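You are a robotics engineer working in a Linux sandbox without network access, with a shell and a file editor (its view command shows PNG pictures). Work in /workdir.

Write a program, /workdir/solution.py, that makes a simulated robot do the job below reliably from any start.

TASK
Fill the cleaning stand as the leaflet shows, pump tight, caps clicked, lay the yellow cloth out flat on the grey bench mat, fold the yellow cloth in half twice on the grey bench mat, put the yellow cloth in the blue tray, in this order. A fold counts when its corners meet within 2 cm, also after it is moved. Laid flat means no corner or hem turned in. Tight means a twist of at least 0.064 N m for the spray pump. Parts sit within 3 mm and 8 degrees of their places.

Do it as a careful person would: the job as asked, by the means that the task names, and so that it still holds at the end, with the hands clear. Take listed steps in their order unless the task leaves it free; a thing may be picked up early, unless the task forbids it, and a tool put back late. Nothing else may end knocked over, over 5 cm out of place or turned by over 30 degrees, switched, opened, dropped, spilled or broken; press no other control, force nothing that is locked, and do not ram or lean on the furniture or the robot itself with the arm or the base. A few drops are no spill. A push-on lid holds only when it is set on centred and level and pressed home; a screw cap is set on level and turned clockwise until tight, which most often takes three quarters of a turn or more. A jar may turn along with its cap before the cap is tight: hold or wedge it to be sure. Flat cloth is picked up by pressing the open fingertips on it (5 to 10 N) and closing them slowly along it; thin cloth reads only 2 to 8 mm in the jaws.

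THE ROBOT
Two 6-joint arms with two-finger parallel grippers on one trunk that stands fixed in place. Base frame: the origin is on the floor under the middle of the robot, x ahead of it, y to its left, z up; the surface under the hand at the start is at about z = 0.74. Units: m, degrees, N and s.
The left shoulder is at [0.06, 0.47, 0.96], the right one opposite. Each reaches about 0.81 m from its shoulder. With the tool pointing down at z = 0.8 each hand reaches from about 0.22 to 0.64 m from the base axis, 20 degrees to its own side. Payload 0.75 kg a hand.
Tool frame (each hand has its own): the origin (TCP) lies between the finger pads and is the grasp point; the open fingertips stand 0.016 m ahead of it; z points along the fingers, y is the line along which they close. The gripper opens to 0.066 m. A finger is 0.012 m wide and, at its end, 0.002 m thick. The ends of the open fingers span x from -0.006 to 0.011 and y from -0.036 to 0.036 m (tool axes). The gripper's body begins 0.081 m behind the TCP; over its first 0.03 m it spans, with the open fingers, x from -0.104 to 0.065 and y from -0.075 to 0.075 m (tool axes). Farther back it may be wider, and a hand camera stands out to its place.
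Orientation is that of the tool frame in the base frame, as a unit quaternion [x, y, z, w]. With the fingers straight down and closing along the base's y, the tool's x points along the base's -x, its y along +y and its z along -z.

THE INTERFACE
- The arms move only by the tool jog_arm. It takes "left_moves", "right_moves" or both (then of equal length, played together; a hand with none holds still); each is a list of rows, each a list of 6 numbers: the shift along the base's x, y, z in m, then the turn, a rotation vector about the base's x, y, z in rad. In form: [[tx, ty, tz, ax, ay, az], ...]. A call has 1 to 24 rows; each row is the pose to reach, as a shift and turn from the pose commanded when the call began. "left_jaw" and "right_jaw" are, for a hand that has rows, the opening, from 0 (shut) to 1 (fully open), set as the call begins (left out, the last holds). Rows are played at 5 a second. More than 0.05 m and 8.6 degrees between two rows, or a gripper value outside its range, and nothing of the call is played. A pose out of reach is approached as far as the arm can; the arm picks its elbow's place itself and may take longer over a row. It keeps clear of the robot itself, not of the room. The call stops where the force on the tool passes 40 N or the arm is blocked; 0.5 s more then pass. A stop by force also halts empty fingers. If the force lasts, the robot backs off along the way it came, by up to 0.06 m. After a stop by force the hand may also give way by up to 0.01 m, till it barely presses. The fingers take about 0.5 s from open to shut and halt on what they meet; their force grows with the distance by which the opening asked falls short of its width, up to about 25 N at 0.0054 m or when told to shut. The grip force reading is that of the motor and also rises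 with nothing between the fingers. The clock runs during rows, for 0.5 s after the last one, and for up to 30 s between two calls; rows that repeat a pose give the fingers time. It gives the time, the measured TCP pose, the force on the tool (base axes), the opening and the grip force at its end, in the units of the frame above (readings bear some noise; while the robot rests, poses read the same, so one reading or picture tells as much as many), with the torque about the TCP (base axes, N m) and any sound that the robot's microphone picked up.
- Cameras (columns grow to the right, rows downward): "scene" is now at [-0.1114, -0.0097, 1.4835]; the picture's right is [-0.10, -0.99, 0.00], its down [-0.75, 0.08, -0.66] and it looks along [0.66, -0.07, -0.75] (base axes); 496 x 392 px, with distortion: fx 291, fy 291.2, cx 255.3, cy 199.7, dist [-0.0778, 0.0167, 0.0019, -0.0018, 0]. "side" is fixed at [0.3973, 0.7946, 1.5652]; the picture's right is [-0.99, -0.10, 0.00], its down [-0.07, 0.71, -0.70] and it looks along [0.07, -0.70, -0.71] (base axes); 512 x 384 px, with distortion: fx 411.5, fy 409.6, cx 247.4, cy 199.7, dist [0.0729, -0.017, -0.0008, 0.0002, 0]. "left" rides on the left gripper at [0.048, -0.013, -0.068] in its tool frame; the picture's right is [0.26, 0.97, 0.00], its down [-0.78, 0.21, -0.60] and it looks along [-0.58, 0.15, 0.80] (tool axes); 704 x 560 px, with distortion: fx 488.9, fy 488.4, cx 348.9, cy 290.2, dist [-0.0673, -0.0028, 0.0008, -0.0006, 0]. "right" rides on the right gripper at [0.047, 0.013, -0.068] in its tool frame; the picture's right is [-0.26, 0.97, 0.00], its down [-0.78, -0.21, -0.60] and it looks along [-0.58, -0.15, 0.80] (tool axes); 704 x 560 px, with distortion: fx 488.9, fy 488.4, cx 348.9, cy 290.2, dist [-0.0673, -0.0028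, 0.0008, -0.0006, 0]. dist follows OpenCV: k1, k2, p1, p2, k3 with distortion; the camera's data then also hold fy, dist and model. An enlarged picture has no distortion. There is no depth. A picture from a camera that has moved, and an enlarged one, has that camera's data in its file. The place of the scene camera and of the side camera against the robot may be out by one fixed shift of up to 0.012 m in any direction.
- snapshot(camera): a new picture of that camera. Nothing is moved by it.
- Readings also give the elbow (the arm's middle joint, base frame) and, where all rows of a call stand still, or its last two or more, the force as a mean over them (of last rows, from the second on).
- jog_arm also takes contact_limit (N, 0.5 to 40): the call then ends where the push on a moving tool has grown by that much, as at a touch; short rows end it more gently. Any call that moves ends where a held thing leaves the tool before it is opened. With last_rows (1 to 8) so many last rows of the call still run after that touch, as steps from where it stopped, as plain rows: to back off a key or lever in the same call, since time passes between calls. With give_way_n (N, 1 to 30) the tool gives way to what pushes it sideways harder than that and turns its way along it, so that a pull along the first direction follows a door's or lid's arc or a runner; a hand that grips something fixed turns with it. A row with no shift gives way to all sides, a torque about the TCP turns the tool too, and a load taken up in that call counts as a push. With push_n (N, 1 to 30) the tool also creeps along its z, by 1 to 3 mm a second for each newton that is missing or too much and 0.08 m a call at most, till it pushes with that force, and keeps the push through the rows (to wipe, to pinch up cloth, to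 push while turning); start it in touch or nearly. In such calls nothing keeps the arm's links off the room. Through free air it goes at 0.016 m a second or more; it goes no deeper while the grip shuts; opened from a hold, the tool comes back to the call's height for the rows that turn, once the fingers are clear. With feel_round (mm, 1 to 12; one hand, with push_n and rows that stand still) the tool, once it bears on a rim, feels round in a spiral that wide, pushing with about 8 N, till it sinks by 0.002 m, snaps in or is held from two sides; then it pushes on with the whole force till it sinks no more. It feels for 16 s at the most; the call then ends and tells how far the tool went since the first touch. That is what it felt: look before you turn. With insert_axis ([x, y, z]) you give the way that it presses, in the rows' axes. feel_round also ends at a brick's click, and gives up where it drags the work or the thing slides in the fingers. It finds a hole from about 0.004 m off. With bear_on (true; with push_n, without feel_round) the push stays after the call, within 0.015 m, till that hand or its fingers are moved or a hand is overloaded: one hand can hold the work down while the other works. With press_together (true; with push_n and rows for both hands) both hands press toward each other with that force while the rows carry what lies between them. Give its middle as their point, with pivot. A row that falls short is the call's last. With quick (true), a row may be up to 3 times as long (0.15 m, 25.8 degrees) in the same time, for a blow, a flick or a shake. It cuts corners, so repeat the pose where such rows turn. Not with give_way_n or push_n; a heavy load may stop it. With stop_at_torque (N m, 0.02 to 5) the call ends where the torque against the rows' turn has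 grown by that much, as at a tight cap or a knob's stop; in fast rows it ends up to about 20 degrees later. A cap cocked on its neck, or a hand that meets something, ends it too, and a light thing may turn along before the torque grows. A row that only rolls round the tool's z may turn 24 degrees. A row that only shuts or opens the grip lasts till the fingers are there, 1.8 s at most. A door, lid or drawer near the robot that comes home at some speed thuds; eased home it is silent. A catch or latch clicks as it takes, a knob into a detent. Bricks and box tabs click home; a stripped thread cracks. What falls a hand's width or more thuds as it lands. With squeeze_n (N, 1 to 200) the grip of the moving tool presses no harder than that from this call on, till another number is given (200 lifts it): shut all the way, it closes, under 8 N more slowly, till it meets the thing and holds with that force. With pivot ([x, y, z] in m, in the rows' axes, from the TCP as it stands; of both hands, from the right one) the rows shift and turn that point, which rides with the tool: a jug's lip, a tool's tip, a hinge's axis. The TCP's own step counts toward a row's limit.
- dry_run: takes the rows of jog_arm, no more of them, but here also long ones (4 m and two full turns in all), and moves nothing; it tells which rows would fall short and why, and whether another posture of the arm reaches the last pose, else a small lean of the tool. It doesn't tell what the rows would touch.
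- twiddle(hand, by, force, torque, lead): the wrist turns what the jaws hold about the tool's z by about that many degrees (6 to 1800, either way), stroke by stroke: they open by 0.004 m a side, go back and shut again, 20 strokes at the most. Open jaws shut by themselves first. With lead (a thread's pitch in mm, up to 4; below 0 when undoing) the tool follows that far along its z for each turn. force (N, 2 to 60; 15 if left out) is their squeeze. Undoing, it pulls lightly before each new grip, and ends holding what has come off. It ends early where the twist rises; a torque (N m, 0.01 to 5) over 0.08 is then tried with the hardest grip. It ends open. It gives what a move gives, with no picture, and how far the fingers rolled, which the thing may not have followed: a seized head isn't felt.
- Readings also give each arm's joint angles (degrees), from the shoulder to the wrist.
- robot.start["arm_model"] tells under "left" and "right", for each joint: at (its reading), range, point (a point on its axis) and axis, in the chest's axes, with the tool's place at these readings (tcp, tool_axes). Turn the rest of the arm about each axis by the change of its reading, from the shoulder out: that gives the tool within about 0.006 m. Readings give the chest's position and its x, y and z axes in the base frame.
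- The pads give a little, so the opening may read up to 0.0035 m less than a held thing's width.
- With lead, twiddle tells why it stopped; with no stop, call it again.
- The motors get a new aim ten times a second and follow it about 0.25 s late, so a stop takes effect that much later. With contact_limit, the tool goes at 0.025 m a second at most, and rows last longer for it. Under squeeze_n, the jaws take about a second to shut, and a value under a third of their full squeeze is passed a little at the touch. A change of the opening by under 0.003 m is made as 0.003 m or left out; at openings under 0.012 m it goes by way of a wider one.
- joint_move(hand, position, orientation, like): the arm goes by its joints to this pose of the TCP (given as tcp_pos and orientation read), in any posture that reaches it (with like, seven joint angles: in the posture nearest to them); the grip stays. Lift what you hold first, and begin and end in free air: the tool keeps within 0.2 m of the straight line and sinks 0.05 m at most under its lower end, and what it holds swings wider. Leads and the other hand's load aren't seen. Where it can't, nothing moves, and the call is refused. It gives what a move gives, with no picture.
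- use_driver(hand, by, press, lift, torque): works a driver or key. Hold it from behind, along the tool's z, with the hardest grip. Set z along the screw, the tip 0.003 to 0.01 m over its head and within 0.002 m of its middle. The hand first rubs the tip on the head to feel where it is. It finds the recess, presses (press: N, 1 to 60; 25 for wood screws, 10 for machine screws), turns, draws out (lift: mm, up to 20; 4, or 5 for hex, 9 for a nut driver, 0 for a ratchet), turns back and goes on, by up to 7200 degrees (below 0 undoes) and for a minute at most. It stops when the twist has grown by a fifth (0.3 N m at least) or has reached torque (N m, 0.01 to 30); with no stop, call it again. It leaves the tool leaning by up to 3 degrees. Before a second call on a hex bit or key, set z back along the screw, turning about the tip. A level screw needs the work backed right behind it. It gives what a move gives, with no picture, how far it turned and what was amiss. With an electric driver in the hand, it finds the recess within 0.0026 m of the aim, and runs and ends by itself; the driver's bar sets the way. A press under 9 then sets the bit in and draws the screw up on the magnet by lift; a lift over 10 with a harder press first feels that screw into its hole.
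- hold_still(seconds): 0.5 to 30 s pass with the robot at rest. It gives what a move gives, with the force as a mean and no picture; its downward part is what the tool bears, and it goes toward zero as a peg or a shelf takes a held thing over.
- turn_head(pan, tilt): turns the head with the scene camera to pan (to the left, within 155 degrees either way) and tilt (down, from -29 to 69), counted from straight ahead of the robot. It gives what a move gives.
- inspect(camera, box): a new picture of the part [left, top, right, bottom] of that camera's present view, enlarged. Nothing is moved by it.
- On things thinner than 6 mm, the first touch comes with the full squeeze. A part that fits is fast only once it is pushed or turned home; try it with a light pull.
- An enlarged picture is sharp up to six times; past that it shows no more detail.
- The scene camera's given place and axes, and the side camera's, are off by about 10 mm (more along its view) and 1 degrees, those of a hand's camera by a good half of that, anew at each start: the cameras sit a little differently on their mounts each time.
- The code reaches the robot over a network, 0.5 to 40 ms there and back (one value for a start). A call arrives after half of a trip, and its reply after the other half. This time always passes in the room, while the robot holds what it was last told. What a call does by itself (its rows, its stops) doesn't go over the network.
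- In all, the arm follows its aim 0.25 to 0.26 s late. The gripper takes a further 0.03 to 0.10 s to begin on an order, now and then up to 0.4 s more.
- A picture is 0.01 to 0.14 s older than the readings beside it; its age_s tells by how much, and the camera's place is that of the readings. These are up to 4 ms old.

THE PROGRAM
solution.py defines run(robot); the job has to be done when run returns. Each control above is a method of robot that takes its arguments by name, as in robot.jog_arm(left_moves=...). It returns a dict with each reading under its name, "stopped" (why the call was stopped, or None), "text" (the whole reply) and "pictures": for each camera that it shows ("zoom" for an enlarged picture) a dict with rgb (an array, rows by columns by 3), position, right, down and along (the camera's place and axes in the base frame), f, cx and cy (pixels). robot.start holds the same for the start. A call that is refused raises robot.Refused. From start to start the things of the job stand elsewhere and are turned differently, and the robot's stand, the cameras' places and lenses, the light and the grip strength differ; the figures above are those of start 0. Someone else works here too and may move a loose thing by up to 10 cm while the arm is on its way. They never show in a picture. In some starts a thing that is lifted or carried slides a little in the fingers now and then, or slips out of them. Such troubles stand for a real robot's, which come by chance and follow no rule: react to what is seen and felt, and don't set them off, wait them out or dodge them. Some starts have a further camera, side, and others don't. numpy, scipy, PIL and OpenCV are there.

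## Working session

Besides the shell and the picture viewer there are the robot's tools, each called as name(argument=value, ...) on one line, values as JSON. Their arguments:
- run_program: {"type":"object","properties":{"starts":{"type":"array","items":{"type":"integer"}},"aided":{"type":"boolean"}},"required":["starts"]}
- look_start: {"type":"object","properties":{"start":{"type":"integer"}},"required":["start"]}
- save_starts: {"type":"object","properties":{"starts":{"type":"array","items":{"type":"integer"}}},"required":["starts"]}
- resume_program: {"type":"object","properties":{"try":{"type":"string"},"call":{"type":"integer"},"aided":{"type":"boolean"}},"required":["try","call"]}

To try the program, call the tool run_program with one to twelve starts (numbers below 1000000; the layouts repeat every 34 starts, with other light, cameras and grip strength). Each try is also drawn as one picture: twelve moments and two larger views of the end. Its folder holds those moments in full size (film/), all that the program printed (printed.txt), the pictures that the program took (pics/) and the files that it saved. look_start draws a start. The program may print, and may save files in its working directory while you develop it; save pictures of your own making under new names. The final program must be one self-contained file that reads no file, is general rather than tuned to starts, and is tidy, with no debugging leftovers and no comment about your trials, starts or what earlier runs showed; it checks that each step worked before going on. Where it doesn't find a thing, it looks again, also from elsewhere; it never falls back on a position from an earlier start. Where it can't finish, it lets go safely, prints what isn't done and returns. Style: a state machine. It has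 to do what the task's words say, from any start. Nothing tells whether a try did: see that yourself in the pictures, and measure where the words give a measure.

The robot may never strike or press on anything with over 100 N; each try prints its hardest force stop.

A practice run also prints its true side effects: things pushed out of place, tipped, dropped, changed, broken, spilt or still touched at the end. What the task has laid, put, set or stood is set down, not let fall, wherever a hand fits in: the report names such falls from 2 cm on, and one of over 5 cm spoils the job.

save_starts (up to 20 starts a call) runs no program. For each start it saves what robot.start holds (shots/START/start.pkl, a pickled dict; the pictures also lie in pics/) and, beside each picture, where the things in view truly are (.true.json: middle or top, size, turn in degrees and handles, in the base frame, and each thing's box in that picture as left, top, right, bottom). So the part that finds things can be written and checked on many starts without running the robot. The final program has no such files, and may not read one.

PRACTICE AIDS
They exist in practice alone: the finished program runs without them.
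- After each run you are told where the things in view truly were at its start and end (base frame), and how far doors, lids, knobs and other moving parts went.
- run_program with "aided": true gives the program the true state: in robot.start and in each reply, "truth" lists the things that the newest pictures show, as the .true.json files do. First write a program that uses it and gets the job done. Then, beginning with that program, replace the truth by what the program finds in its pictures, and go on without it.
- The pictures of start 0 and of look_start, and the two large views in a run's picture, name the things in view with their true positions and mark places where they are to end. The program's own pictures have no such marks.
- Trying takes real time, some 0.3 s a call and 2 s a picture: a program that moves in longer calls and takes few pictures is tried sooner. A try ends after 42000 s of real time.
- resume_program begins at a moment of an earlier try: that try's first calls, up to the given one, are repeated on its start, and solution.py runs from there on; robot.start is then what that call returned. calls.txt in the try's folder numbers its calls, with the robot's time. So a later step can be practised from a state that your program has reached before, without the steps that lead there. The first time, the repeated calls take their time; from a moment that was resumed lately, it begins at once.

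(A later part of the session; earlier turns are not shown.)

```bash
cd /workdir/dev; (timeout 500 python3 mock3.py e9.py 2>&1 | tail -3); python3 lint.py; md5sum ../out/final.py; cat > e24.py <<'E'
exec(open('/workdir/dev/e_common.py').read())
exec(open('/workdir/dev/e_probe.py').read())
VARIANT,LIMIT,UNTIL='A',240,'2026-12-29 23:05'
def exp(robot):
    global JOB
    import calendar
    until=calendar.timegm(time.strptime(UNTIL,'%Y-%m-%d %H:%M'))
    pics={c:robot.snapshot(camera=c) for c in ('left','right','scene')}
    robot.start=dict(robot.hold_still(seconds=0.5),pictures={c:r['pictures'][c] for c,r in pics.items()})
    JOB=J=Job(robot); b=J.bench; t0=TAP.t
    locate=b.locate; b.locate=lambda name,*a: name not in PARTS and locate(name,*a)
    J.survey(); b.locate=locate
    for name in MOUNTS: b.things[name]=Thing(PARTS[name].shape,b.seat(name)); b.mounted.add(name)
    J.fastened=set(b.mounted); J.folds_made=2; J.folder.open_sides=[rot_z(-15*DEG)@s for s in J.folder.open_sides]
    J.resume=J.judge_cloth; J.survey=J.judge_cloth; J.survey.__func__
    plain=Outline.is_plain; seen=[]
    def logged(o):
        seen.append(plain(o)); print('%.0f s plain'%TAP.t,seen[-1],'tray',TAP.truth.get('care tray',{}).get('centre'))
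        return seen[-1] or VARIANT=='A' and len(seen)==1
    Outline.is_plain=logged
    may=J.may_try
    def limited(a,n=None):
        print('%.0f s'%TAP.t,a,'tray',TAP.truth.get('care tray',{}).get('centre'))
        return may(a,n) and TAP.t-t0<LIMIT and time.time()<until and not (VARIANT=='A' and a=='spread' and J.tries[a,n]>2)
    J.may_try=limited
    J.run()
E
python3 mk.py e24.py; cp ../parts_046/../out/final.py /tmp/final_new.py; cp ../runs/046_start531/solution.py /tmp/final_046.py; md5sum /tmp/final_046.py; grep -n "^MOUNTS" -A6 ../parts/p55_things.py; sed -n 420,426p ../runs/046_start588/calls.txt; python3 -c "import time;print(time.time())"
```

```text
judge_cloth 0 1; spread 0 4; judge_cloth 42 38; fold 45 42; judge_cloth 80 74; check_corners 85 78; fold 92 83; judge_cloth 120 115; check_corners 124 119; stow 130 122; judge_cloth 171 159; check_corners 174 163; finish 177 165; 3266 lines; longest 130 over 130: 0 over 120: 54
50faff22c38b37791dbe3a4d2a405180  ../out/final.py
0b689b8d3fd13ca0bfb9c9fd4322c1ca  /tmp/final_046.py
109:MOUNTS = {"spray bottle": ("stand", 4, 26.5), "spray pump": ("spray bottle", 20, 81.6),
110-          "blue cap": ("spray pump", 71, 88.5), "dust brush": ("stand", 4, 26.5), "swab tube": ("stand", 4, 26.5),
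111-          "green cap": ("swab tube", 66.5, 75), "dust blower": ("stand", 4, 26.5)}
112-HOLES = {"spray bottle": (-62.3, 4.4, 17.5), "dust brush": (-14, 4.4, 7.2),
113-         "swab tube": (22, 4.4, 12.4), "dust blower": (68.2, 4.4, 15.3)}
114-UNTURNED = Pose(np.zeros(3), np.eye(3))
115-FIXTURES = {
420 575.2 s jog_arm
421 576.4 s jog_arm
422 577.7 s jog_arm
423 582.0 s jog_arm
424 582.0 s snapshot
425 582.1 s inspect
426 582.1 s inspect
1798579113.083148
```

resume_program(try="046_start588", call=423, aided=true)

```text
start 588: the program ran to its end; ended at 851 s after 198 calls; force stops 0; side effects: none; picture: runs/047_start588/film.png
truly, at the start (base frame, m): spray bottle middle [0.407, -0.151, 0.781], turned 90.0 degrees; swab tube middle [0.346, -0.009, 0.778], turned 175.0 degrees; dust blower middle [0.291, -0.055, 0.799], turned -78.0 degrees; dust brush middle [0.319, 0.206, 0.799], turned -103.0 degrees; spray pump middle [0.513, 0.239, 0.753], turned -179.0 degrees; blue cap middle [0.531, -0.099, 0.751], turned 111.0 degrees; green cap middle [0.401, 0.222, 0.748], turned 126.0 degrees; yellow cloth middle [0.481, -0.236, 0.761], its own corners [[0.46, -0.155, 0.743], [0.509, -0.239, 0.743], [0.593, -0.323, 0.751], [0.371, -0.202, 0.746]], 24% lying open; grey bench mat top [0.595, -0.17, 0.74], turned -90.0 degrees; care tray top [0.445, -0.482, 0.744], turned -90.0 degrees; drilled block middle [0.312, 0.176, 0.772], turned -103.0 degrees; blue tray middle [0.445, -0.482, 0.751], turned -90.0 degrees; leaflet middle [0.705, -0.081, 0.873], turned -90.0 degrees
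truly, at the end (base frame, m): spray bottle middle [0.55, 0.157, 0.786], turned 56.0 degrees; swab tube middle [0.549, 0.073, 0.783], turned -114.0 degrees; dust blower middle [0.548, 0.028, 0.804], turned 138.0 degrees; dust brush middle [0.549, 0.109, 0.8], turned -56.0 degrees; spray pump middle [0.55, 0.157, 0.803], turned 26.0 degrees; blue cap middle [0.55, 0.157, 0.841], turned 128.0 degrees; green cap middle [0.549, 0.073, 0.819], turned 80.0 degrees; yellow cloth middle [0.368, -0.129, 0.752], its own corners [[0.428, -0.208, 0.757], [0.425, -0.214, 0.748], [0.417, -0.213, 0.743], [0.418, -0.208, 0.766]], 27% lying open; grey bench mat top [0.595, -0.17, 0.74], turned -90.0 degrees; care tray top [0.445, -0.482, 0.744], turned -90.0 degrees; press bar middle [0.313, 0.695, 0.756], turned -90.0 degrees; phone frame middle [0.345, 0.445, 0.756], turned -90.0 degrees; thumb nut middle [0.385, 0.607, 0.751], turned -90.0 degrees; press parts board middle [0.353, 0.695, 0.746], turned -90.0 degrees; blue tray middle [0.445, -0.482, 0.751], turned -90.0 degrees; press pad middle [0.385, 0.757, 0.754], turned -90.0 degrees
604 s plain False tray None
615 s stow tray None
658 s spread tray None
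692 s spread tray None
743 s fold tray None
795 s plain True tray None
801 s fold tray None
840 s plain True tray None
844 s stow tray None
```

```bash
cd /workdir; md5sum solution.py out/final.py /tmp/final_046.py runs/046_start531/solution.py; ls runs | tail -3; grep -E "STATE|ACTION|TRUE judge|After fold|Trouble|BUG|END|Not done" runs/047_start588/notes.txt | cut -c1-210
```

```text
d5e0dbe94ae4d9fc46ab21bf48367b4f  solution.py
50faff22c38b37791dbe3a4d2a405180  out/final.py
0b689b8d3fd13ca0bfb9c9fd4322c1ca  /tmp/final_046.py
0b689b8d3fd13ca0bfb9c9fd4322c1ca  runs/046_start531/solution.py
046_start578
046_start588
047_start588
[29 604s] STATE judge_cloth None
[32 604s]   TRUE judge open 0.27 top 0.787 [ 442 -191  757  436 -205  751  432 -203  743  350  -42  768] d01 12 23 30 02 13 [ 16   9 182 175  21 185]
[32 604s] STATE check_corners None
[34 615s] After fold 2 the corners lie within 5 mm of each other.
[34 615s] STATE stow None
[67 656s] STATE judge_cloth None
[71 658s]   TRUE judge open 0.35 top 0.793 [ 511 -516  761  503 -556  753  493 -559  748  294 -381  743] d01 12 23 30 02 13 [ 42  12 267 256  48 273]
[71 658s] STATE spread None
[71 658s]   ACTION 1.0 [(array([ 0.3 , -0.38]), np.float64(1.0))] stuck True
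[87 687s] STATE judge_cloth None
[91 692s]   TRUE judge open 0.41 top 0.773 [ 509 -178  743  430 -338  744  534 -206  743  301  -52  766] d01 12 23 30 02 13 [178 168 280 244  38 315]
[91 692s] STATE spread None
[91 692s]   ACTION 0.0507207060358036 [(array([ 0.3 , -0.07]), np.float64(0.5814847271954633)), (array([ 0.53, -0.21]), np.float64(0.21510921055320595))] stuck False
[119 738s] STATE judge_cloth None
[123 743s]   TRUE judge open 0.99 top 0.75 [ 277  -23  743  256 -319  746  550 -328  743  564  -40  743] d01 12 23 30 02 13 [297 294 288 288 409 416]
[123 743s] STATE fold None
[152 790s] STATE judge_cloth None
[156 795s]   TRUE judge open 0.52 top 0.761 [ 309 -190  752  594 -234  748  586 -233  743  293 -192  744] d01 12 23 30 02 13 [288   9 296  18 280 304]
[156 795s] STATE check_corners None
[160 801s] After fold 1 the corners lie within 15 mm of each other.
[160 801s] STATE fold None
[189 836s] STATE judge_cloth None
[193 840s]   TRUE judge open 0.27 top 0.773 [ 428 -208  757  425 -214  748  417 -213  743  418 -208  766] d01 12 23 30 02 13 [11  9 24 13 18 20]
[193 840s] STATE check_corners None
[195 844s] After fold 2 the corners lie within 11 mm of each other.
[195 844s] STATE stow None
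[195 844s] STATE finish None
[198 851s] Not done: put the cloth in the tray.
[198 851s] END wall 1933 cpu 21
```

View /workdir/runs/047_start588/film.png

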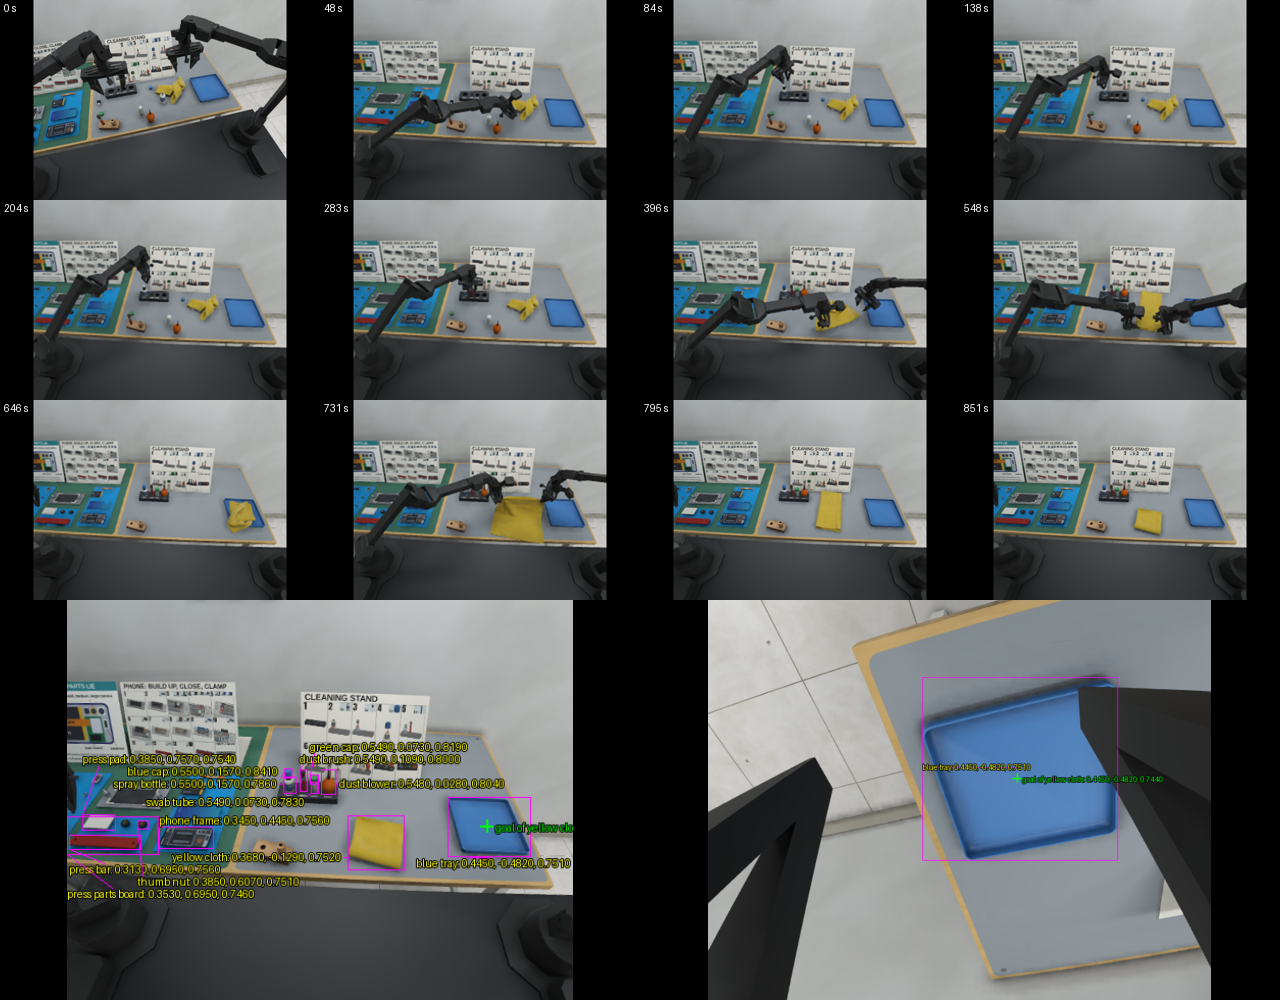

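```bash
cd /workdir; cp out/final.py solution.py; md5sum solution.py; diff /tmp/final_046.py solution.py; echo "--- imports / leftovers"; grep -nE "^(import|from) " solution.py; grep -nE "TAP|harness|pickle|truth|open\(|probe\(|/workdir" solution.py; cat > /tmp/x5.py <<'E'
import importlib.util, pickle, json, cv2, numpy as np, types
spec=importlib.util.spec_from_file_location('s','/workdir/solution.py'); s=importlib.util.module_from_spec(spec); spec.loader.exec_module(s)
def load(f):
    p=json.load(open(f[:-3]+'json')); p['rgb']=np.ascontiguousarray(cv2.imread(f)[...,::-1]); b=s.given_pose(p); return s.View(p,'scene',b,b)
J=[j for j in pickle.load(open('/tmp/j046.pkl','rb')) if j['judge']]
folded=[(j,s.Outline(load(j['file']),4 if j['f4']==2 else 2)) for j in J if j['f4']==2 or j['f2']==1]
print(len(folded),'folded pictures; rejected:',[j['name'] for j,o in folded if not o.is_plain()])
def next_state(name,tray):
    job=s.Job.__new__(s.Job); job.tries=s.Counter(); job.folds_made=2
    job.outline=next(o for j,o in folded if j['name']==name)
    job.folder=s.Folder.__new__(s.Folder); job.folder.corner_lost=False; job.folder.corner_gap=lambda o:0.01
    job.folder.bench=types.SimpleNamespace(things={'tray':types.SimpleNamespace(pose=s.Pose(np.array([*tray,.74]),np.eye(3)))})
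    return job.check_corners().__name__
print('flap ->',next_state('588:467',(.445,-.482)),'| neat on mat ->',next_state('560:568',(.495,-.382)),'| neat in tray ->',next_state('560:601',(.495,-.382)))
E
cd /tmp && timeout 200 python3 x5.py; cd /workdir
```

```text
50faff22c38b37791dbe3a4d2a405180  solution.py
2248a2249,2255
>     def is_plain(self):
>         """Whether the middle of a neatly shaped cloth is free of hems and creases."""
>         quad, shares = self.quad(), np.linspace(0.2, 0.8, 96)[:, None]
>         near, far = quad[0] + (quad[1] - quad[0]) * shares, quad[3] + (quad[2] - quad[3]) * shares
>         light = sample(tones(self.view)[..., 2], self.view.project(near + (far - near) * shares[:, None]))
>         return np.quantile(ndimage.gaussian_gradient_magnitude(light, 1.5), 0.99) < 0.022
> 
2625a2633,2636
>     def over_tray(self, outline):
>         """Which points of the outline lie within the tray's rim."""
>         return np.abs(self.bench.things["tray"].pose.local(outline.points)[:, :2]).max(1) < 0.107
> 
2655c2666
<         A cloth that stays small, however often it is hung up, is stuck in itself.
---
>         A cloth that stays small, however often it is hung up, is stuck in itself; one in the tray must not be dragged either.
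2660c2671
<         stuck = self.vain_hangs >= (2 if area < 0.62 else 6)
---
>         stuck = self.vain_hangs >= (2 if area < 0.62 else 6) or self.over_tray(outline).mean() > 0.4
3191c3202,3203
<         folds, gap = self.folds_made, np.inf if self.folder.corner_lost else self.folder.corner_gap(self.outline)
---
>         whole = self.outline.is_plain() and not self.folder.corner_lost
>         folds, gap = self.folds_made, self.folder.corner_gap(self.outline) if whole else np.inf
3195c3207
<         in_tray = np.abs(self.bench.things["tray"].pose.local(self.outline.points)[:, :2]).max() < 0.107
---
>         in_tray = self.folder.over_tray(self.outline).all()
--- imports / leftovers
7:import itertools
8:from collections import Counter
9:from contextlib import suppress
11:import cv2
12:import numpy as np
13:from scipy import ndimage
14:from scipy.optimize import least_squares
15:from scipy.spatial import cKDTree
16:from scipy.spatial.transform import Rotation
71 folded pictures; rejected: ['536:1668', '588:467']
After fold 2 the corners lie within inf mm of each other.
After fold 2 the corners lie within 10 mm of each other.
After fold 2 the corners lie within 10 mm of each other.
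flap -> unfold | neat on mat -> stow | neat in tray -> finish
```

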